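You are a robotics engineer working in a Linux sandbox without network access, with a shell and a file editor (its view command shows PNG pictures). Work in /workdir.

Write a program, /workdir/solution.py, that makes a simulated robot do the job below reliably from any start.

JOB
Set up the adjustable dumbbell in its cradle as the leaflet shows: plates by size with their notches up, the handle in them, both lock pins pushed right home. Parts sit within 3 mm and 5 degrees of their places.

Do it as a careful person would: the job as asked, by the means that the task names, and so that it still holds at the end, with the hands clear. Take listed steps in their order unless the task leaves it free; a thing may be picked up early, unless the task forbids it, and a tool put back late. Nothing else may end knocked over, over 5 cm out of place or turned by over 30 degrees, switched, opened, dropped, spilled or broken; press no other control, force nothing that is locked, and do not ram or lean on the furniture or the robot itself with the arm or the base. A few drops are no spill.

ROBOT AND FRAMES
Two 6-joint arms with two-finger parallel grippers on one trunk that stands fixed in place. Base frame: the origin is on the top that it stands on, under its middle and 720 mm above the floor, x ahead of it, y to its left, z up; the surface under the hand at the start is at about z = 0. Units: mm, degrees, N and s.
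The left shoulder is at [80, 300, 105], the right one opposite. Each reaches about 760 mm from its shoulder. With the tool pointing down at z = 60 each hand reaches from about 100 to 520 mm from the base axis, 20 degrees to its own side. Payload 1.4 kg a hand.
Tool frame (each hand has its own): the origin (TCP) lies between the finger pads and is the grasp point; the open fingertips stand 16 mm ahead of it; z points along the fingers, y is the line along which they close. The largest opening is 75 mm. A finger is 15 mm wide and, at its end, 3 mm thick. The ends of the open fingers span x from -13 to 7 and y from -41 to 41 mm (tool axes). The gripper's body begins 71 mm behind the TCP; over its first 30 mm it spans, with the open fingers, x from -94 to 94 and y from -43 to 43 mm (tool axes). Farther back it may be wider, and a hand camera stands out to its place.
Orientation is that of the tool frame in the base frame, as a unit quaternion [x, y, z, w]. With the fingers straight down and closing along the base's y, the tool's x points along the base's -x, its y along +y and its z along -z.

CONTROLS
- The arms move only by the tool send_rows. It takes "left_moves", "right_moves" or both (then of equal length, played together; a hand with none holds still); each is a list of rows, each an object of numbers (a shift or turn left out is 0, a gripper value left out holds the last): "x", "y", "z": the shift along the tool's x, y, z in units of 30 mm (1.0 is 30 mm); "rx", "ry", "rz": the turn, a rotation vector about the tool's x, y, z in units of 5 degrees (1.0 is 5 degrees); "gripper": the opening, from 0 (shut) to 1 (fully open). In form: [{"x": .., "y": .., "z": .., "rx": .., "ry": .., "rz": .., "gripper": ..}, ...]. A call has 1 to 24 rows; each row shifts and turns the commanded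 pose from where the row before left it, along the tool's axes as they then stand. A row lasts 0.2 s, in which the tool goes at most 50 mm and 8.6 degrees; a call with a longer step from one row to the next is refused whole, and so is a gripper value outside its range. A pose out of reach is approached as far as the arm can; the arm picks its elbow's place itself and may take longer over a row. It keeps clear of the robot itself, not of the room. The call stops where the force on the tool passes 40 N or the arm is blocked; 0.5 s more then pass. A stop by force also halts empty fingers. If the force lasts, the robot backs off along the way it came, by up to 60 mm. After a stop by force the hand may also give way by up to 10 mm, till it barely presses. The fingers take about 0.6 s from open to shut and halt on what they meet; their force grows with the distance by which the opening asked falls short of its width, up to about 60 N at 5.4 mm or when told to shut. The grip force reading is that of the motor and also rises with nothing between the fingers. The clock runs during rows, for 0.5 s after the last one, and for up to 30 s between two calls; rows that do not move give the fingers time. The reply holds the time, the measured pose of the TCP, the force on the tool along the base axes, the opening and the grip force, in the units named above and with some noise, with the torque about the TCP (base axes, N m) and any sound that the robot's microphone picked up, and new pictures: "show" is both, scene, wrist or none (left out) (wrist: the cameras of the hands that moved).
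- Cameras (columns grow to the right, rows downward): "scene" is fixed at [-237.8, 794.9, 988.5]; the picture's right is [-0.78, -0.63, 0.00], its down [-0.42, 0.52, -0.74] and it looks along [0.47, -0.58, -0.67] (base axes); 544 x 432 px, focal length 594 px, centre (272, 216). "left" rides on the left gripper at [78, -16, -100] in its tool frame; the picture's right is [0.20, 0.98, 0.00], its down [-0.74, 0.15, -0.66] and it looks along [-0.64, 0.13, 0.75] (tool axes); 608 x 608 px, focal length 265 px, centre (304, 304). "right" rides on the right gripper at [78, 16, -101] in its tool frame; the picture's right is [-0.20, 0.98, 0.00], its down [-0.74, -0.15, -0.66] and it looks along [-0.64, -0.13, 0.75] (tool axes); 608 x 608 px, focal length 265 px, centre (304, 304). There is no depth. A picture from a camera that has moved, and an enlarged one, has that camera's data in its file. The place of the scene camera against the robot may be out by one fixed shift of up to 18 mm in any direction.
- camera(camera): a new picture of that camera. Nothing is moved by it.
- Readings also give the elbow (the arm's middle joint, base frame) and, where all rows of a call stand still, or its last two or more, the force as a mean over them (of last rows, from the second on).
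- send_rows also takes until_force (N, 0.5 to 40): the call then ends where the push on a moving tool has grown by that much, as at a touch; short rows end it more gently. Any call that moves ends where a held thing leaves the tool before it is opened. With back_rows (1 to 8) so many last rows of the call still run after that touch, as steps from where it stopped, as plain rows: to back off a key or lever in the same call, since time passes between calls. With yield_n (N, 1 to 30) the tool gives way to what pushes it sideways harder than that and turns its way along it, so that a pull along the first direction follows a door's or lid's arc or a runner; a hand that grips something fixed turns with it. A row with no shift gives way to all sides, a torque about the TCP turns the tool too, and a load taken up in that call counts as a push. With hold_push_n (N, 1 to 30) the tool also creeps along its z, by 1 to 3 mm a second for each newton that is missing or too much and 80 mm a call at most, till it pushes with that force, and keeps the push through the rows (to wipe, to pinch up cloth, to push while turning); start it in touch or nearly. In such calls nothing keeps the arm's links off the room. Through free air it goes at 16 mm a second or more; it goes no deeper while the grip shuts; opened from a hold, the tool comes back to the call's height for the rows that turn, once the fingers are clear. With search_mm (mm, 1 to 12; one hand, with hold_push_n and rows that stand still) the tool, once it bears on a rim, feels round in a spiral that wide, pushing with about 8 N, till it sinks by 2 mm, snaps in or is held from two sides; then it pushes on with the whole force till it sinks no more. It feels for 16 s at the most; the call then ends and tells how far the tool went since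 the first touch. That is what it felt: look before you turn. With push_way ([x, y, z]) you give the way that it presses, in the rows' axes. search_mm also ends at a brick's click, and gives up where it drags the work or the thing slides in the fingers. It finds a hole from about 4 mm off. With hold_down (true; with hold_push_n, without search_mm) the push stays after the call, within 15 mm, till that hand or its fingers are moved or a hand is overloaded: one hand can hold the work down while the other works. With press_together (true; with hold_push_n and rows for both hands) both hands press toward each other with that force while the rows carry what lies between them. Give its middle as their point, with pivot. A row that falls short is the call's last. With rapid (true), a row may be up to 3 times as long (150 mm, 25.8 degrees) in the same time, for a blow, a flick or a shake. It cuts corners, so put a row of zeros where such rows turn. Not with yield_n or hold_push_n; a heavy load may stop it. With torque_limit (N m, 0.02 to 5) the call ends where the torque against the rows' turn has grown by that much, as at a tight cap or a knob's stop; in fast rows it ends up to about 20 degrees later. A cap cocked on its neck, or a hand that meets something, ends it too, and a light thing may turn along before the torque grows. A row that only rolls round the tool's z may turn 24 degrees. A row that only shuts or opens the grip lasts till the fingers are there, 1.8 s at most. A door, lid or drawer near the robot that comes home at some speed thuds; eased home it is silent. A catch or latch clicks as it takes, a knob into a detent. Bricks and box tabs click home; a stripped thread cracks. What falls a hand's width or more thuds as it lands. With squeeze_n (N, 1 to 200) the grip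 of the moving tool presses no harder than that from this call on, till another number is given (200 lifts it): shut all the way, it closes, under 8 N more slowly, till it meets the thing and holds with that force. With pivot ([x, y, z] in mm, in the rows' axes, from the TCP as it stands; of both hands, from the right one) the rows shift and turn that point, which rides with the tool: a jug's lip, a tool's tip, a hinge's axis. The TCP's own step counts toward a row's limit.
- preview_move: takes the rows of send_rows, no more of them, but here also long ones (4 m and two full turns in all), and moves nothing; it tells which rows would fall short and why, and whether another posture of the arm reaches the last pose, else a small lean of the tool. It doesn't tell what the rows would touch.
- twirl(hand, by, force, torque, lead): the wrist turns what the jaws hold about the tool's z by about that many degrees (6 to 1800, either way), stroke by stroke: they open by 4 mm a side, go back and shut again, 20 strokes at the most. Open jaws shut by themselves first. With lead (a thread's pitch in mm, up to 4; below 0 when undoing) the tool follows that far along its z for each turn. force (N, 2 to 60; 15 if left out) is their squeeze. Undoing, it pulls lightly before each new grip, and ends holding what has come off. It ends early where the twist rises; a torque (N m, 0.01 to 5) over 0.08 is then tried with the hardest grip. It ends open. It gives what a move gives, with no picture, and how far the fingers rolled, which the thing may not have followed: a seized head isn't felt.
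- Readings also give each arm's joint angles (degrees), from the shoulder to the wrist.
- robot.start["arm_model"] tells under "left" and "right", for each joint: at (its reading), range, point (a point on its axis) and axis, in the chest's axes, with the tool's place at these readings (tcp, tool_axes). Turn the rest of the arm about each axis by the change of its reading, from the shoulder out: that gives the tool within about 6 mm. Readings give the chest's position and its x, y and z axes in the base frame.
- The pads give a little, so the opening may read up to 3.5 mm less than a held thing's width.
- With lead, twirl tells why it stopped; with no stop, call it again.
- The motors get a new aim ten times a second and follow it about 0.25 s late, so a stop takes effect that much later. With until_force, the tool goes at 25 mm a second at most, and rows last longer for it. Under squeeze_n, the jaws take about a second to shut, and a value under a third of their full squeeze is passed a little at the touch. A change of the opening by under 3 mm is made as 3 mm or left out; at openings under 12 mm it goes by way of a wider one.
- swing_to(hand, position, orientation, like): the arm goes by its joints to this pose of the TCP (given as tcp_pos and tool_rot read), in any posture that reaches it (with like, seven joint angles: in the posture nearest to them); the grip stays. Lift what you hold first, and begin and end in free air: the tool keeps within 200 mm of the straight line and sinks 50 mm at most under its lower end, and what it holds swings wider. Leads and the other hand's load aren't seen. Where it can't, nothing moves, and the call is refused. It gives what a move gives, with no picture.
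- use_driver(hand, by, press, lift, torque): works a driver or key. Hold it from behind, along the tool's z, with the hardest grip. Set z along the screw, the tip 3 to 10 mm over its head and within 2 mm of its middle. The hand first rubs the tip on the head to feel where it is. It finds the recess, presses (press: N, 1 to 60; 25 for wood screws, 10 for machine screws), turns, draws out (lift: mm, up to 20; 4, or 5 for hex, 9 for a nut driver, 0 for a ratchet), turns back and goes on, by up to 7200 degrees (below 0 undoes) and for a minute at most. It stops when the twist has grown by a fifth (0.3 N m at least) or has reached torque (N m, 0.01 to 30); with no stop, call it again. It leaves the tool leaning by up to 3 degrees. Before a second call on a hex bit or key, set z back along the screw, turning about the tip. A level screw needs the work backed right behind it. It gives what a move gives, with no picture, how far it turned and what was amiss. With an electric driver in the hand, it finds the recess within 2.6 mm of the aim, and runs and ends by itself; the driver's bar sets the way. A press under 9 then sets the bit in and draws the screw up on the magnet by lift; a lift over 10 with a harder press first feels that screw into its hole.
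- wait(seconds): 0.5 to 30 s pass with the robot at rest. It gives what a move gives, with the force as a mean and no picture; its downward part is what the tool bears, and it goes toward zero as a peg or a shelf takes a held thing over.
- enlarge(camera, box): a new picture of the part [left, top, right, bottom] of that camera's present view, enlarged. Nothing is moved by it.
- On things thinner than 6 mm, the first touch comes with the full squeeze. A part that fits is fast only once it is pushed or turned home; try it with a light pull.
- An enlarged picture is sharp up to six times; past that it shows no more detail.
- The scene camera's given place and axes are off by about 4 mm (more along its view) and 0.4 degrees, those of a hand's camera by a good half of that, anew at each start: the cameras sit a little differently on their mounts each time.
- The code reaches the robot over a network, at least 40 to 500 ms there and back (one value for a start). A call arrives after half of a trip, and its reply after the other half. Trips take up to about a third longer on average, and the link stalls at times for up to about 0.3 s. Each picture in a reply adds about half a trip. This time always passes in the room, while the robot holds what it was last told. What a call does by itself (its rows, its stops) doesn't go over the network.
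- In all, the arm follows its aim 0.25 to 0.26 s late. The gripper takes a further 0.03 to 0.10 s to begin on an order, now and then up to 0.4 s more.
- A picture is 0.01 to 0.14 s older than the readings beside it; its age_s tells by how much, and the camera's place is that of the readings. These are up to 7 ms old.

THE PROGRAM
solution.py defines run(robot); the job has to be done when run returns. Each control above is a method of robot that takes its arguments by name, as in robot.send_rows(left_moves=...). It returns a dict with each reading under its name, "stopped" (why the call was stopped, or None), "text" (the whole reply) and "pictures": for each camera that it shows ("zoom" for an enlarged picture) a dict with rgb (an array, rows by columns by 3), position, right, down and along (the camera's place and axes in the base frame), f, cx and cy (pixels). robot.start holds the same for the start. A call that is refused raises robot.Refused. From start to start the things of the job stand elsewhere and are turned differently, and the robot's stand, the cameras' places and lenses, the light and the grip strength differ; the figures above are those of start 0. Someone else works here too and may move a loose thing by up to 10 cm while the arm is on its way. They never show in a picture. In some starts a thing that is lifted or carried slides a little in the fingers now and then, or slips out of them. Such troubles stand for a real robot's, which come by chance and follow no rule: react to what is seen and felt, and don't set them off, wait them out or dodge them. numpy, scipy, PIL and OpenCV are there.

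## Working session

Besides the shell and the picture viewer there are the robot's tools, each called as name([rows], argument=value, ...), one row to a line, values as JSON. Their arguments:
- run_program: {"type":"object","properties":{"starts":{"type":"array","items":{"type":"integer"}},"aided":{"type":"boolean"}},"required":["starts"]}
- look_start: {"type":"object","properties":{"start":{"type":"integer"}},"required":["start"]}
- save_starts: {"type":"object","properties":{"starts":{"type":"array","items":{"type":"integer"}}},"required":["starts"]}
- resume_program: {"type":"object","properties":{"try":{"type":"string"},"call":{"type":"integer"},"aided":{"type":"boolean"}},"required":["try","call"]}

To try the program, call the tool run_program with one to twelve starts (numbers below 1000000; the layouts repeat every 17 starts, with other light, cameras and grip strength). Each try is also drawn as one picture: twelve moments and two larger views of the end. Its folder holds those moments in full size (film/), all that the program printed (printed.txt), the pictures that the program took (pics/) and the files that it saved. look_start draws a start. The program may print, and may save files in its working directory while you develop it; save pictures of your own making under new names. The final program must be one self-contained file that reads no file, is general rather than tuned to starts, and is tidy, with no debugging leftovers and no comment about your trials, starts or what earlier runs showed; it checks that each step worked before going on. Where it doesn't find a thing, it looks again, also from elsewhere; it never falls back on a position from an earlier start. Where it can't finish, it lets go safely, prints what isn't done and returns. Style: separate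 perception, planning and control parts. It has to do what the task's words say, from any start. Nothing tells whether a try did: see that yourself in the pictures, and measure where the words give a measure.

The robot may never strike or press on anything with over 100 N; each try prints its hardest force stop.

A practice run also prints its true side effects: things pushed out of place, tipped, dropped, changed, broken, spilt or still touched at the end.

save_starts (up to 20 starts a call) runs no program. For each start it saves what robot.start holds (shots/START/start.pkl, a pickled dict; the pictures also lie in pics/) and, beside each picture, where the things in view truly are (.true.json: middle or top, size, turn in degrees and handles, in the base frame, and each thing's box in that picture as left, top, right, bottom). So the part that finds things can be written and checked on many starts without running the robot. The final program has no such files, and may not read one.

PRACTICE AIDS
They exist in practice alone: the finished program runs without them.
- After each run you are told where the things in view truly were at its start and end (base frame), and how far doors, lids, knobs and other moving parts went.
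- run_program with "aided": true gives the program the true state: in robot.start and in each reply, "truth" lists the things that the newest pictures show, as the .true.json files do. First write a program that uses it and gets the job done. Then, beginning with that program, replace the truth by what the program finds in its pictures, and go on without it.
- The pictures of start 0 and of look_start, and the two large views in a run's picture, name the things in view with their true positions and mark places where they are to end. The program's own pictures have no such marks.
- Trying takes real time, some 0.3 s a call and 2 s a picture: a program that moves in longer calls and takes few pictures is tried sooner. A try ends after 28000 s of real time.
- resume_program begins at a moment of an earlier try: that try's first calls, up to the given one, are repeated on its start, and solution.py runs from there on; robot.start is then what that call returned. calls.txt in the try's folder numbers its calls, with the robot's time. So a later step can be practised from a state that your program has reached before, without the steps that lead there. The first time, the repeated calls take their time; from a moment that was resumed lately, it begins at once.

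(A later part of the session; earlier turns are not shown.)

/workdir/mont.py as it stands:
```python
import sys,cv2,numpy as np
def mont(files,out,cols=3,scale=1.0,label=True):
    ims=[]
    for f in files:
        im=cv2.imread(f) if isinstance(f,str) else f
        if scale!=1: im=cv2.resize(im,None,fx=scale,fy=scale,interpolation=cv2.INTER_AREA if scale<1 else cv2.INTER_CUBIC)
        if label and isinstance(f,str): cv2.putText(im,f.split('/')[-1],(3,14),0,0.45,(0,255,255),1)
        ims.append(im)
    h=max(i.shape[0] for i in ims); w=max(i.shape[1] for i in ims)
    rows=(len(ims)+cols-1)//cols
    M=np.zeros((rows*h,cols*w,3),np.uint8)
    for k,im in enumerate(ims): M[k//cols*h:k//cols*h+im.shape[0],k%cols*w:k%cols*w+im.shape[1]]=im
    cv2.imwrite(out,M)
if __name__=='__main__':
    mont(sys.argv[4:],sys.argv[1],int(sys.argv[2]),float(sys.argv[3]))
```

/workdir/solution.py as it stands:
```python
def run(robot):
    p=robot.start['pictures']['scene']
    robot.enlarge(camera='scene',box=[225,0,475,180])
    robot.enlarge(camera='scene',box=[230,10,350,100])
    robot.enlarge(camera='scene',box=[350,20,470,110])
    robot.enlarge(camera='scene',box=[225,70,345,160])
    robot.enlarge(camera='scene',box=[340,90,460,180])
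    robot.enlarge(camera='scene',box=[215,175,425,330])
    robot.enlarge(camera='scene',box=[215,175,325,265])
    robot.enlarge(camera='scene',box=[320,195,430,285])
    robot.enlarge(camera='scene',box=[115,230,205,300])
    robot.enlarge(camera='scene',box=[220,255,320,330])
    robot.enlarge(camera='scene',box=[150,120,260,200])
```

```bash
cd /workdir; cat > dev/xlib.py <<'E'
import numpy as np,pickle,json
from scipy.spatial.transform import Rotation as Rot
np.set_printoptions(precision=2,suppress=True,linewidth=200)
DOWN=np.diag([-1.,1,-1])
def ori(yaw=0,pitch=0,roll=0):
    return Rot.from_euler('ZYX',[yaw,-pitch,roll],degrees=True).as_matrix()@DOWN
def ypr(R):
    e=Rot.from_matrix(R@DOWN).as_euler('ZYX',degrees=True); return np.array([e[0],-e[1],e[2]])
class X:
    def __init__(s,robot):
        s.r=robot;s.last=robot.start;s.n=0;s.log=[]
    def call(s,name,**k):
        o=getattr(s.r,name)(**k);s.n+=1
        if 'left_tcp_pos' in o or 'right_tcp_pos' in o: s.last={**s.last,**o}
        s.log.append((s.n,name,k,{a:b for a,b in o.items() if a!='pictures'}))
        return o
    def save(s): pickle.dump(s.log,open('log.pkl','wb'))
    def pose(s,h): return np.array(s.last[h+'_tcp_pos']),Rot.from_quat(s.last[h+'_tool_rot']).as_matrix()
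    def rows(s,R0,dp,R1,step=25,astep=6,grip=None):
        rv=Rot.from_matrix(R0.T@R1).as_rotvec(degrees=True)
        n=int(min(24,max(1,np.ceil(np.linalg.norm(dp)/step),np.ceil(np.linalg.norm(rv)/astep))))
        out=[];R=R0
        for i in range(n):
            d=R.T@dp/n/30;r=rv/n/5
            row=dict(x=d[0],y=d[1],z=d[2],rx=r[0],ry=r[1],rz=r[2]);row={a:float(b) for a,b in row.items()}
            if grip is not None: row['gripper']=grip
            out.append(row);R=R@Rot.from_rotvec(rv/n,degrees=True).as_matrix()
        return out
    def st(s,h,tag=''):
        p,R=s.pose(h);L=s.last
        print(s.n,tag,h,'t',L['time'],'p',p,'ypr',ypr(R),'F',L[h+'_contact_force'],'w',L[h+'_width'],'g',L[h+'_gripper_force'],'stop',L['stopped'])
    def goto(s,h,p,R=None,step=25,grip=None,**k):
        p0,R0=s.pose(h)
        if R is None:R=R0
        o=s.call('send_rows',**{h+'_moves':s.rows(R0,np.array(p,float)-p0,R,step,grip=grip)},**k)
        s.st(h,'goto %s'%np.array(p));return o
    def by(s,h,d,step=25,**k):
        p0,R0=s.pose(h)
        o=s.call('send_rows',**{h+'_moves':s.rows(R0,np.array(d,float),R0,step)},**k)
        s.st(h,'by %s moved %s'%(np.array(d),s.pose(h)[0]-p0));return o
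    def grip(s,h,g,**k):
        o=s.call('send_rows',**{h+'_moves':[{'gripper':g}]},**k);s.st(h,'grip');return o
    def cam(s,h): return s.call('camera',camera=h)
    def zoom(s,h,box): return s.call('enlarge',camera=h,box=[float(b) for b in box])
E
cat > dev/e1.py <<'E'
def run(robot):
    x=X(robot);h='left'
    print(x.by(h,[0,0,0])['text'])
    x.by(h,[0,0,0]);x.by(h,[0,0,0])
    x.goto(h,[370,295,150],ori(0,15))
    x.goto(h,[330,250,150],ori(0,15))
    x.goto(h,[400,255,140],ori(0,15));x.cam(h)
    x.goto(h,[330,100,130],ori(0,10));x.goto(h,[330,100,130],ori(0,10));x.cam(h)
    x.zoom(h,[150,100,450,400])
    x.goto(h,[340,100,90],ori(0,10));x.cam(h)
    for d in [[0,1,0]]*6+[[0,-1,0]]*8+[[0,.5,0]]*8+[[1,0,0]]*6+[[-1,0,0]]*8+[[0,0,1]]*8+[[0,0,-1]]*10: x.by(h,d)
    x.goto(h,[330,140,130],ori(0,10))
    x.goto(h,[330,150,110],ori(-90,10));x.cam(h)
    x.goto(h,[330,190,60],ori(-90,10));x.cam(h)
    x.zoom(h,[150,100,450,400])
    x.goto(h,[330,200,130],ori(-90,10))
    x.goto(h,[210,140,110],ori(-90,10));x.cam(h)
    x.goto(h,[210,150,60],ori(-90,25));x.cam(h)
    x.zoom(h,[150,100,450,400])
    x.goto(h,[230,300,100],ori(-90,0));x.cam(h)
    print(x.cam(h)['text'])
    x.save()
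E
cat dev/xlib.py dev/e1.py > solution.py
```

```text
(no output)
```

run_program(starts=[4], aided=true)

```text
start 4: the program ran to its end; ended at 80 s after 82 calls; force stops 0; side effects: none; picture: runs/004_start4/film.png
truly, at the start (base frame, mm): large weight plate middle [455.0, 312.0, 57.0], turned -90.0 degrees; large weight plate middle [455.0, 198.0, 57.0], turned -90.0 degrees; medium weight plate middle [455.0, 350.0, 51.0], turned -90.0 degrees; medium weight plate middle [455.0, 236.0, 51.0], turned -90.0 degrees; small weight plate middle [455.0, 160.0, 45.0], turned -90.0 degrees; small weight plate middle [455.0, 274.0, 45.0], turned -90.0 degrees; lock pin middle [230.0, 268.0, 12.0], turned -1.0 degrees; large weight plate middle [455.0, -390.0, 57.0], turned -90.0 degrees; large weight plate middle [455.0, -276.0, 57.0], turned -90.0 degrees; medium weight plate middle [455.0, -238.0, 51.0], turned -90.0 degrees; medium weight plate middle [455.0, -352.0, 51.0], turned -90.0 degrees; small weight plate middle [455.0, -200.0, 45.0], turned -90.0 degrees; small weight plate middle [455.0, -314.0, 45.0], turned -90.0 degrees; lock pin middle [230.0, -308.0, 12.0], turned -179.0 degrees; dumbbell handle middle [202.0, -42.0, 40.0], turned -92.0 degrees; steel handle weight middle [230.0, 495.0, 50.0], turned -90.0 degrees
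truly, at the end (base frame, mm): large weight plate middle [455.0, 312.0, 57.0], turned -90.0 degrees; large weight plate middle [455.0, 198.0, 57.0], turned -90.0 degrees; medium weight plate middle [455.0, 350.0, 51.0], turned -90.0 degrees; medium weight plate middle [455.0, 236.0, 51.0], turned -90.0 degrees; small weight plate middle [455.0, 160.0, 45.0], turned -90.0 degrees; small weight plate middle [455.0, 274.0, 45.0], turned -90.0 degrees; lock pin middle [230.0, 268.0, 12.0], turned -1.0 degrees; large weight plate middle [455.0, -390.0, 57.0], turned -90.0 degrees; large weight plate middle [455.0, -276.0, 57.0], turned -90.0 degrees; medium weight plate middle [455.0, -238.0, 51.0], turned -90.0 degrees; medium weight plate middle [455.0, -352.0, 51.0], turned -90.0 degrees; small weight plate middle [455.0, -200.0, 45.0], turned -90.0 degrees; small weight plate middle [455.0, -314.0, 45.0], turned -90.0 degrees; lock pin middle [230.0, -308.0, 12.0], turned -179.0 degrees; dumbbell handle middle [202.0, -42.0, 40.0], turned -92.0 degrees; steel handle weight middle [230.0, 495.0, 50.0], turned -90.0 degrees
-0.9  0.8  0.7] left t 52.7 p [337.2 102.5  88.9] ypr [0.04 8.83 0.92] F [0.5, 0.7, -1.0] w 75.0 g 0.0 stop None
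57 by [0 0 1] moved [-0.5  0.2  0.6] left t 53.6 p [336.7 102.7  89.5] ypr [0.04 8.83 1.03] F [-0.1, 1.0, -0.4] w 75.0 g 0.1 stop None
58 by [ 0  0 -1] moved [ 0.5 -1.   0.5] left t 54.7 p [337.2 101.7  90. ] ypr [0.04 8.95 0.92] F [1.9, 0.1, -0.2] w 75.0 g 0.1 stop None
59 by [ 0  0 -1] moved [0.1 0.2 0. ] left t 55.6 p [337.3 101.9  90. ] ypr [0.04 8.95 0.92] F [0.0, -0.9, -0.5] w 75.0 g 0.1 stop None
60 by [ 0  0 -1] moved [0. 0. 0.] left t 56.6 p [337.3 101.9  90. ] ypr [0.04 8.95 0.92] F [-0.2, -0.3, -0.7] w 75.0 g 0.0 stop None
61 by [ 0  0 -1] moved [ 0.2 -0.1 -0.1] left t 57.5 p [337.5 101.8  89.9] ypr [-0.06  8.95  0.81] F [0.9, -0.2, 0.4] w 75.0 g 0.1 stop None
62 by [ 0  0 -1] moved [ 0.2 -0.1  0.1] left t 58.4 p [337.7 101.7  90. ] ypr [-0.06  9.06  0.81] F [1.2, -0.6, 0.8] w 75.0 g 0.0 stop None
63 by [ 0  0 -1] moved [ 0.7 -0.6  0. ] left t 59.4 p [338.4 101.1  90. ] ypr [0.06 9.29 0.68] F [1.0, -1.1, 0.7] w 75.0 g 0.1 stop None
64 by [ 0  0 -1] moved [ 0.1  0.  -1. ] left t 60.3 p [338.5 101.1  89. ] ypr [0.07 9.29 0.57] F [-0.2, -1.3, 0.1] w 75.0 g 0.1 stop None
65 by [ 0  0 -1] moved [ 0.2 -0.2 -0.5] left t 61.3 p [338.7 100.9  88.5] ypr [0.07 9.4  0.57] F [0.3, -0.3, 0.0] w 75.0 g 0.0 stop None
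66 by [ 0  0 -1] moved [ 0.2 -0.2 -1. ] left t 62.2 p [338.9 100.7  87.5] ypr [0.08 9.52 0.45] F [0.6, -0.9, 0.3] w 75.0 g 0.1 stop None
67 by [ 0  0 -1] moved [-0.2  0.5 -0.3] left t 63.2 p [338.7 101.2  87.2] ypr [0.07 9.4  0.57] F [0.9, -0.4, 0.1] w 75.0 g 0.0 stop None
68 goto [330 140 130] left t 64.6 p [329.7 138.7 125.3] ypr [ 0.4  10.1   0.65] F [-0.7, 0.0, -0.5] w 75.0 g 0.1 stop None
69 goto [330 150 110] left t 68.5 p [333.1 152.2 113.6] ypr [-89.48  10.3    0.52] F [0.0, 0.4, 0.8] w 75.0 g 0.0 stop None
71 goto [330 190  60] left t 70.2 p [326.9 188.6  60.2] ypr [-90.37   9.98  -0.37] F [1.9, -1.6, -0.7] w 75.0 g 0.1 stop None
74 goto [330 200 130] left t 72.2 p [328.2 199.7 125.8] ypr [-90.03   9.82  -0.57] F [-0.9, 0.0, -1.2] w 75.0 g 0.1 stop None
75 goto [210 140 110] left t 74.4 p [212.3 142.  115.8] ypr [-90.36  10.71   0.36] F [0.9, -1.2, 0.3] w 75.0 g 0.0 stop None
77 goto [210 150  60] left t 76.0 p [211.3 149.1  60. ] ypr [-89.92  24.26   0.4 ] F [1.3, -1.4, 1.2] w 75.0 g 0.1 stop None
80 goto [230 300 100] left t 78.9 p [227.  298.6  94.8] ypr [-89.83   1.05  -0.41] F [-1.4, 0.1, -0.6] w 75.0 g 0.1 stop None
taken
```

```bash
cd /workdir; R=runs/004_start4; ls $R $R/pics; head -75 $R/printed.txt; python3 mont.py pics/m.png 3 1 $(ls $R/pics/*.png | grep -v /000_ | head -9)
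```

```text
runs/004_start4:
calls.txt
film
film.png
log.pkl
pics
printed.txt
solution.py

runs/004_start4/pics:
000_left.json
000_left.png
000_right.json
000_right.png
000_scene.json
000_scene.png
008_left.json
008_left.png
011_left.json
011_left.png
012_zoom.json
012_zoom.png
015_left.json
015_left.png
082_left.json
082_left.png
084_left.json
084_left.png
085_zoom.json
085_zoom.png
089_left.json
089_left.png
091_left.json
091_left.png
092_zoom.json
092_zoom.png
094_left.json
094_left.png
095_left.json
095_left.png
1 by [0 0 0] moved [ 0.  -0.2  0. ] left t 0.8 p [395.4 294.9 113.6] ypr [ 0.11 -1.26 -0.46] F [-0.1, -0.2, -0.4] w 75.0 g 0.1 stop None
time: 0.8
left_tcp_pos: [395.4, 294.9, 113.6]
left_tool_rot: [-0.001, 1.0, -0.004, -0.011]
left_contact_force: [-0.1, -0.2, -0.4]
left_mean force: [0.08, -0.21, -0.01]
left_wrist_torque: [0.03, -0.01, 0.0]
left_width: 75.0
left_gripper_force: 0.1
left_joint angles: [0.5, 25.3, 0.0, 76.3, 79.7, 89.5, 0.7]
left_elbow: [193.2, 299.1, 343.9]
right_tcp_pos: [395.6, -295.8, 120.8]
right_tool_rot: [-0.009, 1.0, 0.004, -0.018]
right_contact_force: [0.0, 0.3, 0.3]
right_mean force: [-0.44, 0.03, 0.26]
right_wrist_torque: [0.02, -0.03, -0.03]
right_width: 75.0
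right_gripper_force: 0.1
right_joint angles: [0.5, 26.2, 0.0, 73.6, 82.3, 89.5, -0.4]
right_elbow: [197.1, -299.0, 342.0]
left joints allow a turn about the tool's z of: [120.0, -120.0]
chest position: [0.2, -0.1, 104.9]
chest axes: [[1.0, 0.0, 0.0], [0.0, 1.0, 0.0], [0.0, 0.0, 1.0]]
2 by [0 0 0] moved [0. 0. 0.] left t 1.8 p [395.4 294.9 113.6] ypr [ 0.11 -1.26 -0.46] F [0.8, 0.1, -0.4] w 75.0 g 0.0 stop None
3 by [0 0 0] moved [0. 0. 0.] left t 2.7 p [395.4 294.9 113.6] ypr [ 0.11 -1.26 -0.46] F [-0.2, -0.1, 0.0] w 75.0 g 0.1 stop None
4 goto [370 295 150] left t 4.3 p [371.3 295.1 148.9] ypr [-0.06 14.36 -0.45] F [1.7, 0.2, 1.1] w 75.0 g 0.0 stop None
5 goto [330 250 150] left t 5.7 p [331.7 250.4 148.8] ypr [-0.12 15.17  0.02] F [2.1, 0.1, 0.5] w 75.0 g 0.0 stop None
6 goto [400 255 140] left t 7.0 p [391.9 254.7 140.5] ypr [ 0.26 14.71  0.66] F [-1.5, 0.2, -1.0] w 75.0 g 0.1 stop None
8 goto [330 100 130] left t 9.4 p [334.5 102.4 132.3] ypr [-0.16 10.78 -0.79] F [-0.8, 0.7, 0.0] w 75.0 g 0.0 stop None
9 goto [330 100 130] left t 10.4 p [330.3  99.4 130.2] ypr [-0.23  9.98  0.02] F [-0.6, -0.1, 0.4] w 75.0 g 0.0 stop None
12 goto [340 100  90] left t 12.2 p [339.8  95.8  94.1] ypr [ 0.25 10.33 -0.25] F [-0.9, -0.3, 0.4] w 75.0 g 0.1 stop None
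14 by [0 1 0] moved [0.4 1.2 0. ] left t 13.5 p [340.2  97.   94.1] ypr [ 0.36 10.33 -0.15] F [-0.7, 0.0, 0.6] w 75.0 g 0.1 stop None
15 by [0 1 0] moved [-0.8  1.2 -1.6] left t 14.4 p [339.4  98.2  92.5] ypr [ 0.46  9.98 -0.04] F [0.9, -0.3, 0.3] w 75.0 g 0.0 stop None
16 by [0 1 0] moved [ 0.5  1.3 -0.9] left t 15.3 p [339.9  99.5  91.6] ypr [0.45 9.87 0.08] F [0.5, -0.6, 0.5] w 75.0 g 0.1 stop None
17 by [0 1 0] moved [-0.8  1.4 -1.4] left t 16.3 p [339.1 100.9  90.2] ypr [0.32 9.76 0.32] F [0.2, -0.7, 0.2] w 75.0 g 0.0 stop None
18 by [0 1 0] moved [ 0.4  0.6 -0.1] left t 17.2 p [339.5 101.5  90.1] ypr [0.32 9.76 0.32] F [-0.3, -0.3, 1.3] w 75.0 g 0.0 stop None
19 by [0 1 0] moved [ 0.7  1.8 -0.4] left t 18.1 p [340.2 103.3  89.7] ypr [0.42 9.64 0.42] F [0.3, -0.7, -0.4] w 75.0 g 0.1 stop None
20 by [ 0 -1  0] moved [-0.1 -0.1 -0.1] left t 19.1 p [340.1 103.2  89.6] ypr [0.42 9.64 0.42] F [0.4, -0.5, 0.5] w 75.0 g 0.2 stop None
21 by [ 0 -1  0] moved [-0.5 -0.7  0.2] left t 20.0 p [339.6 102.5  89.8] ypr [0.31 9.64 0.43] F [-0.4, -0.2, 0.5] w 75.0 g 0.0 stop None
22 by [ 0 -1  0] moved [0. 0. 0.] left t 20.9 p [339.6 102.5  89.8] ypr [0.31 9.64 0.43] F [0.7, -0.8, -0.1] w 75.0 g 0.2 stop None
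23 by [ 0 -1  0] moved [-0.2 -0.4  0. ] left t 21.9 p [339.4 102.1  89.8] ypr [0.19 9.64 0.44] F [0.8, 0.2, -1.1] w 75.0 g 0.0 stop None
24 by [ 0 -1  0] moved [-0.3 -0.5 -0.3] left t 22.8 p [339.1 101.6  89.5] ypr [0.2  9.76 0.33] F [0.0, 1.2, -0.4] w 75.0 g 0.0 stop None
25 by [ 0 -1  0] moved [-0.1 -0.3  0. ] left t 23.7 p [339.  101.3  89.5] ypr [0.2  9.76 0.33] F [-1.2, 0.9, -0.8] w 75.0 g 0.2 stop None
26 by [ 0 -1  0] moved [-0.5 -0.9  0.2] left t 24.6 p [338.5 100.4  89.7] ypr [0.09 9.76 0.34] F [-0.7, 0.8, -1.6] w 75.0 g 0.1 stop None
27 by [ 0 -1  0] moved [-0.1 -0.3 -0.4] left t 25.5 p [338.4 100.1  89.3] ypr [0.09 9.76 0.34] F [-1.0, 0.2, 0.7] w 75.0 g 0.0 stop None
28 by [0.  0.5 0. ] moved [0.1 0.  0.1] left t 26.5 p [338.5 100.1  89.4] ypr [0.09 9.76 0.34] F [-1.7, 1.6, -0.1] w 75.0 g 0.1 stop None
29 by [0.  0.5 0. ] moved [0.1 0.1 0.1] left t 27.4 p [338.6 100.2  89.5] ypr [0.09 9.76 0.34] F [-0.8, 0.5, 0.2] w 75.0 g 0.1 stop None
30 by [0.  0.5 0. ] moved [ 0.  -0.1  0. ] left t 28.3 p [338.6 100.1  89.5] ypr [0.09 9.76 0.34] F [-1.4, 0.7, 0.0] w 75.0 g 0.1 stop None
31 by [0.  0.5 0. ] moved [0.3 0.3 0. ] left t 29.3 p [338.9 100.4  89.5] ypr [0.09 9.76 0.34] F [0.1, 0.7, -0.5] w 75.0 g 0.0 stop None
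32 by [0.  0.5 0. ] moved [0. 0. 0.] left t 30.3 p [338.9 100.4  89.5] ypr [0.09 9.76 0.34] F [-0.3, 1.4, -1.2] w 75.0 g 0.0 stop None
33 by [0.  0.5 0. ] moved [0.3 0.4 0. ] left t 31.2 p [339.2 100.8  89.5] ypr [0.2  9.76 0.33] F [0.4, -0.2, 0.0] w 75.0 g 0.0 stop None
34 by [0.  0.5 0. ] moved [ 0.1  0.  -0.1] left t 32.2 p [339.3 100.8  89.4] ypr [0.2  9.76 0.33] F [-0.5, 1.0, -0.1] w 75.0 g 0.0 stop None
35 by [0.  0.5 0. ] moved [0. 0. 0.] left t 33.1 p [339.3 100.8  89.4] ypr [0.2  9.76 0.33] F [0.4, 0.2, 0.7] w 75.0 g 0.2 stop None
36 by [1 0 0] moved [0.2 0.3 0. ] left t 34.0 p [339.5 101.1  89.4] ypr [0.32 9.76 0.32] F [-0.7, 0.2, -0.3] w 75.0 g 0.1 stop None
37 by [1 0 0] moved [ 0.2  0.  -0.1] left t 34.9 p [339.7 101.1  89.3] ypr [0.32 9.76 0.32] F [-0.4, 0.7, -1.0] w 75.0 g 0.0 stop None
38 by [1 0 0] moved [ 0.4  0.2 -0.6] left t 35.9 p [340.1 101.3  88.7] ypr [0.31 9.64 0.43] F [-1.8, 0.7, -1.1] w 75.0 g 0.1 stop None
39 by [1 0 0] moved [ 1.  -0.5  0. ] left t 36.8 p [341.1 100.8  88.7] ypr [0.31 9.64 0.43] F [-1.1, 0.6, -1.9] w 75.0 g 0.1 stop None
40 by [1 0 0] moved [ 0.8 -0.7  0.4] left t 37.7 p [341.9 100.1  89.1] ypr [0.32 9.76 0.32] F [-1.2, 0.2, -0.8] w 75.0 g 0.1 stop None
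41 by [1 0 0] moved [ 1.5 -0.3  0.4] left t 38.7 p [343.4  99.8  89.5] ypr [0.44 9.76 0.19] F [-1.5, 0.4, -0.5] w 75.0 g 0.2 stop None
42 by [-1  0  0] moved [ 0.  -0.1  0.1] left t 39.6 p [343.4  99.7  89.6] ypr [0.44 9.76 0.19] F [-1.5, 1.4, 0.3] w 75.0 g 0.2 stop None
43 by [-1  0  0] moved [0.  0.1 0. ] left t 40.5 p [343.4  99.8  89.6] ypr [0.44 9.87 0.19] F [0.1, 1.1, -0.1] w 75.0 g 0.0 stop None
44 by [-1  0  0] moved [-0.2 -0.3  0. ] left t 41.4 p [343.2  99.5  89.6] ypr [0.33 9.87 0.2 ] F [0.7, 0.6, 0.3] w 75.0 g 0.0 stop None
45 by [-1  0  0] moved [-0.3 -0.3  0. ] left t 42.4 p [342.9  99.2  89.6] ypr [0.33 9.87 0.2 ] F [0.9, -0.4, 0.9] w 75.0 g 0.0 stop None
46 by [-1  0  0] moved [-0.1  0.  -0.1] left t 43.3 p [342.8  99.2  89.5] ypr [0.33 9.87 0.2 ] F [1.1, 0.0, 0.0] w 75.0 g 0.1 stop None
47 by [-1  0  0] moved [-1.3  0.7 -1.2] left t 44.3 p [341.5  99.9  88.3] ypr [0.2  9.64 0.33] F [0.7, -1.1, 0.8] w 75.0 g 0.0 stop None
48 by [-1  0  0] moved [-0.5 -0.5 -0.1] left t 45.2 p [341.   99.4  88.2] ypr [0.09 9.64 0.34] F [0.8, -0.4, 1.0] w 75.0 g 0.1 stop None
49 by [-1  0  0] moved [-1.   0.8 -0.9] left t 46.1 p [340.  100.2  87.3] ypr [0.08 9.4  0.45] F [0.2, -1.0, -0.4] w 75.0 g 0.1 stop None
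50 by [0 0 1] moved [-0.1  0.   0. ] left t 47.1 p [339.9 100.2  87.3] ypr [0.08 9.4  0.45] F [1.2, -0.9, -0.1] w 75.0 g 0.1 stop None
51 by [0 0 1] moved [-0.1  0.2  0.1] left t 48.0 p [339.8 100.4  87.4] ypr [0.07 9.4  0.57] F [0.9, -1.4, -0.6] w 75.0 g 0.2 stop None
52 by [0 0 1] moved [-0.4  0.2  0.1] left t 49.0 p [339.4 100.6  87.5] ypr [0.07 9.29 0.57] F [0.6, 0.3, 0.1] w 75.0 g 0.0 stop None
53 by [0 0 1] moved [0.  0.  0.1] left t 49.9 p [339.4 100.6  87.6] ypr [0.07 9.29 0.57] F [-0.2, -0.6, 0.8] w 75.0 g 0.0 stop None
54 by [0 0 1] moved [-1.4  1.1  0.5] left t 50.9 p [338.  101.7  88.1] ypr [0.05 8.95 0.8 ] F [1.1, 0.0, -0.7] w 75.0 g 0.0 stop None
55 by [0 0 1] moved [0.1 0.  0.1] left t 51.8 p [338.1 101.7  88.2] ypr [0.05 8.95 0.8 ] F [0.2, 0.0, -0.8] w 75.0 g 0.0 stop None
56 by [0 0 1] moved [-0.9  0.8  0.7] left t 52.7 p [337.2 102.5  88.9] ypr [0.04 8.83 0.92] F [0.5, 0.7, -1.0] w 75.0 g 0.0 stop None
57 by [0 0 1] moved [-0.5  0.2  0.6] left t 53.6 p [336.7 102.7  89.5] ypr [0.04 8.83 1.03] F [-0.1, 1.0, -0.4] w 75.0 g 0.1 stop None
```

View /workdir/pics/m.png

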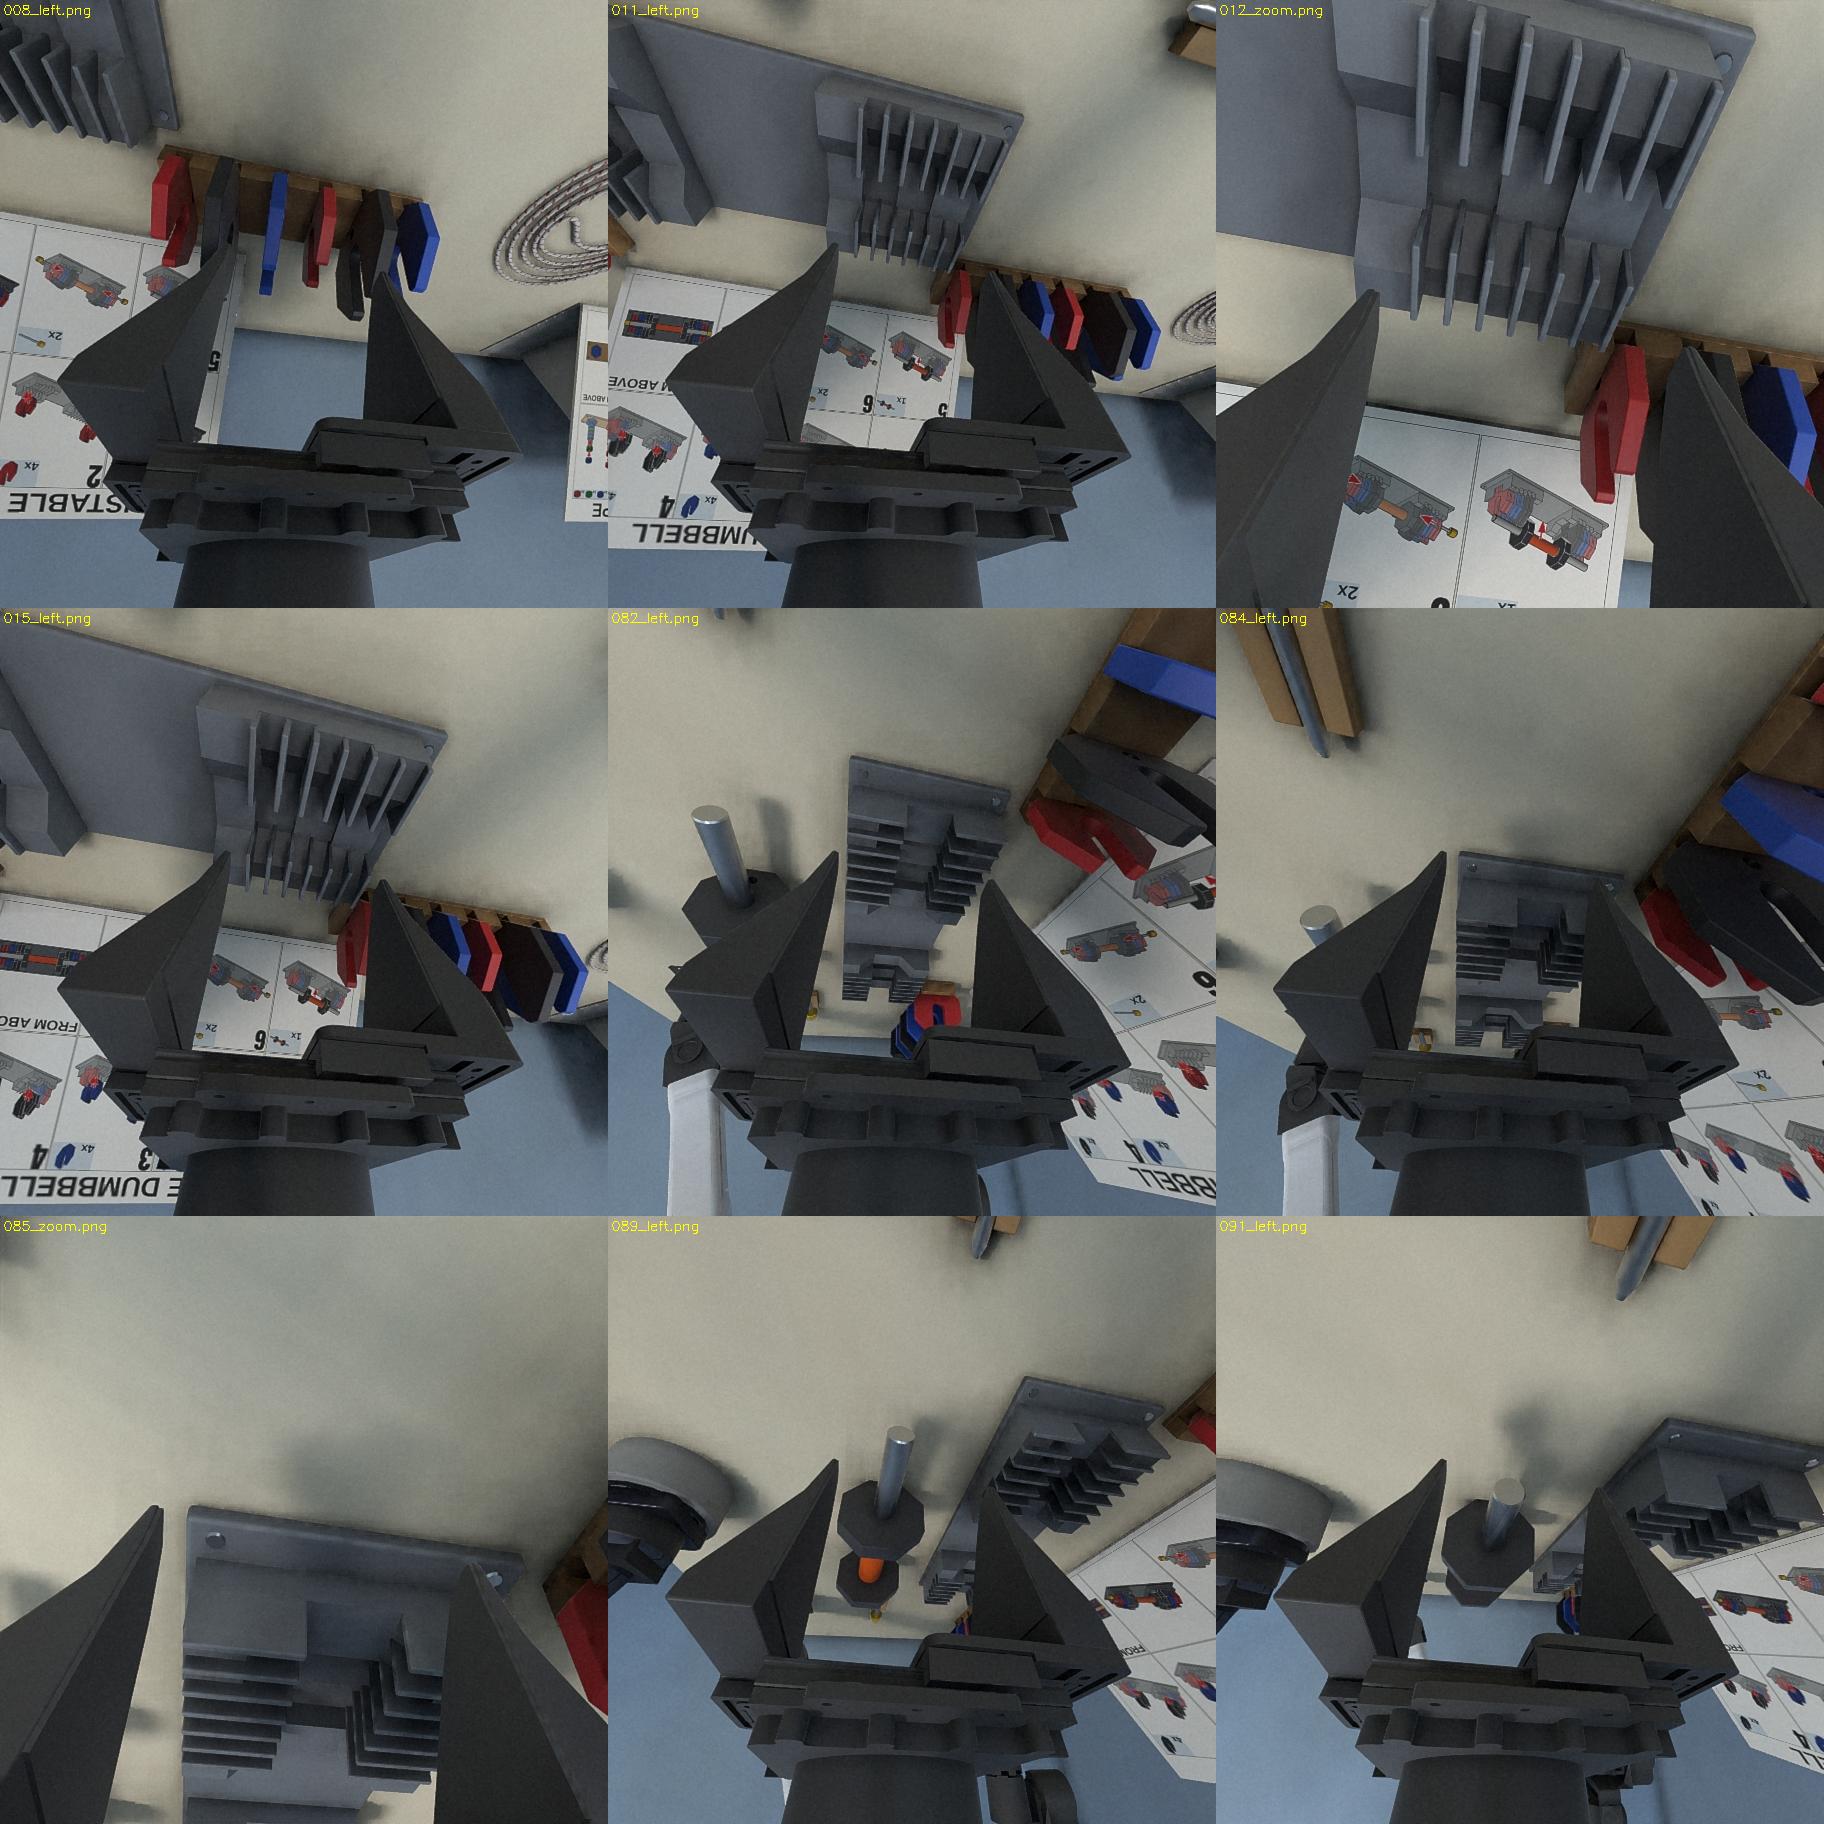

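```bash
cd /workdir; cat > dev/e2.py <<'E'
def zpt(x,h,pic,P,size):
    d=np.array(P)-pic['position'];z=d@pic['along'];u=pic['cx']+pic['f']*(d@pic['right'])/z;v=pic['cy']+pic['f']*(d@pic['down'])/z
    r=size/2*pic['f']/z;H,W=pic['rgb'].shape[:2];ry=r*H/W
    u=np.clip(u,r,W-r);v=np.clip(v,ry,H-ry)
    return x.zoom(h,[u-r,v-ry,u+r,v+ry])
def look(x,h,P,size):
    pic=x.cam(h)['pictures'][h];zpt(x,h,pic,P,size)
def run(robot):
    x=X(robot);h='left'
    x.goto(h,[370,295,160],ori(0,15))
    x.goto(h,[380,100,120],ori(0,10));look(x,h,[330,95,30],190)
    x.goto(h,[300,100,80],ori(0,35));look(x,h,[330,95,30],190)
    x.goto(h,[260,140,110],ori(-35,35));look(x,h,[330,95,30],190)
    x.goto(h,[320,190,130],ori(-90,20))
    x.goto(h,[325,190,60],ori(-90,20));look(x,h,[330,125,25],170)
    x.goto(h,[325,205,20],ori(-90,40));look(x,h,[330,125,25],170)
    x.goto(h,[325,205,130],ori(-90,20))
    x.goto(h,[200,180,100],ori(-90,20))
    x.goto(h,[190,165,25],ori(-80,35));look(x,h,[205,25,40],150)
    x.goto(h,[200,200,130],ori(-90,20))
    x.goto(h,[230,250,70],ori(0,10));look(x,h,[230,268,12],170)
    x.goto(h,[330,150,150],ori(0,15))
    # right hand looks at the left hand's fingers and at the plates' faces
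    g='right'
    x.goto(g,[350,-280,170],ori(0,20))
    x.goto(g,[330,-150,170],ori(60,40))
    x.goto(g,[350,-20,130],ori(70,55));look(x,g,[455,160,50],150)
    x.grip(h,0.13)
    x.goto(h,[340,110,140],ori(0,0));look(x,g,[340,110,170],170)
    x.goto(h,[340,110,140],ori(-90,0));look(x,g,[340,110,170],170)
    x.cam(h)
    x.save()
E
cat dev/xlib.py dev/e2.py > solution.py
```

```text
(no output)
```

run_program(starts=[4])

```text
start 4: the program ran to its end; ended at 46 s after 40 calls; force stops 0; side effects: none; picture: runs/005_start4/film.png
truly, at the start (base frame, mm): large weight plate middle [455.0, 312.0, 57.0], turned -90.0 degrees; large weight plate middle [455.0, 198.0, 57.0], turned -90.0 degrees; medium weight plate middle [455.0, 350.0, 51.0], turned -90.0 degrees; medium weight plate middle [455.0, 236.0, 51.0], turned -90.0 degrees; small weight plate middle [455.0, 160.0, 45.0], turned -90.0 degrees; small weight plate middle [455.0, 274.0, 45.0], turned -90.0 degrees; lock pin middle [230.0, 268.0, 12.0], turned -1.0 degrees; large weight plate middle [455.0, -390.0, 57.0], turned -90.0 degrees; large weight plate middle [455.0, -276.0, 57.0], turned -90.0 degrees; medium weight plate middle [455.0, -238.0, 51.0], turned -90.0 degrees; medium weight plate middle [455.0, -352.0, 51.0], turned -90.0 degrees; small weight plate middle [455.0, -200.0, 45.0], turned -90.0 degrees; small weight plate middle [455.0, -314.0, 45.0], turned -90.0 degrees; lock pin middle [230.0, -308.0, 12.0], turned -179.0 degrees; dumbbell handle middle [202.0, -42.0, 40.0], turned -92.0 degrees; steel handle weight middle [230.0, 495.0, 50.0], turned -90.0 degrees
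truly, at the end (base frame, mm): large weight plate middle [455.0, 312.0, 57.0], turned -90.0 degrees; large weight plate middle [455.0, 198.0, 57.0], turned -90.0 degrees; medium weight plate middle [455.0, 350.0, 51.0], turned -90.0 degrees; medium weight plate middle [455.0, 236.0, 51.0], turned -90.0 degrees; small weight plate middle [455.0, 160.0, 45.0], turned -90.0 degrees; small weight plate middle [455.0, 274.0, 45.0], turned -90.0 degrees; lock pin middle [230.0, 268.0, 12.0], turned -1.0 degrees; large weight plate middle [455.0, -390.0, 57.0], turned -90.0 degrees; large weight plate middle [455.0, -276.0, 57.0], turned -90.0 degrees; medium weight plate middle [455.0, -238.0, 51.0], turned -90.0 degrees; medium weight plate middle [455.0, -352.0, 51.0], turned -90.0 degrees; small weight plate middle [455.0, -200.0, 45.0], turned -90.0 degrees; small weight plate middle [455.0, -314.0, 45.0], turned -90.0 degrees; lock pin middle [230.0, -308.0, 12.0], turned -179.0 degrees; dumbbell handle middle [202.0, -42.0, 40.0], turned -92.0 degrees; dumbbell leaflet middle [626.0, -5.0, 133.0], turned -92.0 degrees
1 goto [370 295 160] left t 1.3 p [370.3 294.7 159.2] ypr [-0.06 14.59 -0.45] F [2.1, -0.1, 1.0] w 75.0 g 0.0 stop None
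2 goto [380 100 120] left t 3.6 p [380.8 102.1 121.5] ypr [-0.35 10.44  0.03] F [-2.0, 1.5, -0.9] w 75.0 g 0.0 stop None
5 goto [300 100  80] left t 6.0 p [301.2  96.9  77.6] ypr [-0.2  34.08  0.66] F [0.1, -1.7, 0.7] w 75.0 g 0.1 stop None
8 goto [260 140 110] left t 8.6 p [260.5 137.4 112.3] ypr [-34.78  36.54   0.72] F [0.7, -0.9, 1.5] w 75.0 g 0.1 stop None
11 goto [320 190 130] left t 12.0 p [316.3 193.5 125.3] ypr [-90.05  19.54  -0.65] F [-1.5, 0.4, -0.5] w 75.0 g 0.1 stop None
12 goto [325 190  60] left t 13.3 p [327.8 189.6  65.6] ypr [-90.19  20.11   0.61] F [0.3, 0.1, 0.3] w 75.0 g 0.0 stop None
15 goto [325 205  20] left t 15.6 p [323.7 205.   18.7] ypr [-89.56  39.51  -0.5 ] F [0.1, -0.6, 1.0] w 75.0 g 0.1 stop None
18 goto [325 205 130] left t 18.0 p [323.9 207.9 123.7] ypr [-90.08  20.78  -0.89] F [-0.5, 1.2, -1.2] w 75.0 g 0.0 stop None
19 goto [200 180 100] left t 20.0 p [202.1 179.2 103.8] ypr [-90.28  20.03   0.21] F [1.0, 0.4, 0.3] w 75.0 g 0.1 stop None
20 goto [190 165  25] left t 21.6 p [190.  163.3  25.9] ypr [-80.53  34.59   0.96] F [0.9, -1.0, 0.7] w 75.0 g 0.1 stop None
23 goto [200 200 130] left t 24.1 p [197.6 200.4 126.3] ypr [-89.08  20.85  -0.99] F [-0.3, -0.6, -0.6] w 75.0 g 0.0 stop None
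24 goto [230 250  70] left t 27.8 p [233.3 248.4  75.4] ypr [-0.91 10.91 -0.14] F [0.3, -0.4, 0.1] w 75.0 g 0.2 stop None
27 goto [330 150 150] left t 30.9 p [329.  152.7 143.9] ypr [ 0.45 14.25  0.06] F [0.1, 1.4, -0.8] w 75.0 g 0.0 stop None
28 goto [ 350 -280  170] right t 32.4 p [ 351.3 -279.3  170.2] ypr [ 0.18 19.92  0.32] F [1.5, 0.2, 0.1] w 75.0 g 0.1 stop None
29 goto [ 330 -150  170] right t 35.3 p [ 330.3 -153.   170.9] ypr [59.07 39.24 -0.49] F [-0.2, -0.1, -0.6] w 75.0 g 0.2 stop None
30 goto [350 -20 130] right t 37.2 p [350.3 -19.9 134. ] ypr [71.88 55.63 -1.58] F [0.1, -0.1, 1.6] w 75.0 g 0.0 stop None
33 grip left t 39.3 p [329.7 151.9 144.6] ypr [ 0.43 14.36  0.29] F [0.9, -0.6, -0.2] w 9.6 g 0.0 stop None
34 goto [340 110 140] left t 40.6 p [342.  115.6 139.7] ypr [0.23 0.69 0.46] F [-1.8, 1.4, -0.6] w 9.6 g 0.1 stop None
37 goto [340 110 140] left t 45.3 p [342.5 107.4 138.7] ypr [-89.03  -0.49  -0.97] F [1.9, -1.6, 2.2] w 9.6 g 0.0 stop None
```

```bash
cd /workdir; R=runs/005_start4; python3 mont.py pics/m.png 3 1 $(ls $R/pics/*zoom.png | head -6); python3 mont.py pics/m2.png 3 1 $(ls $R/pics/*zoom.png | tail -4) $(ls $R/pics/*left.png | tail -1)
```

```text
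(no output)
```

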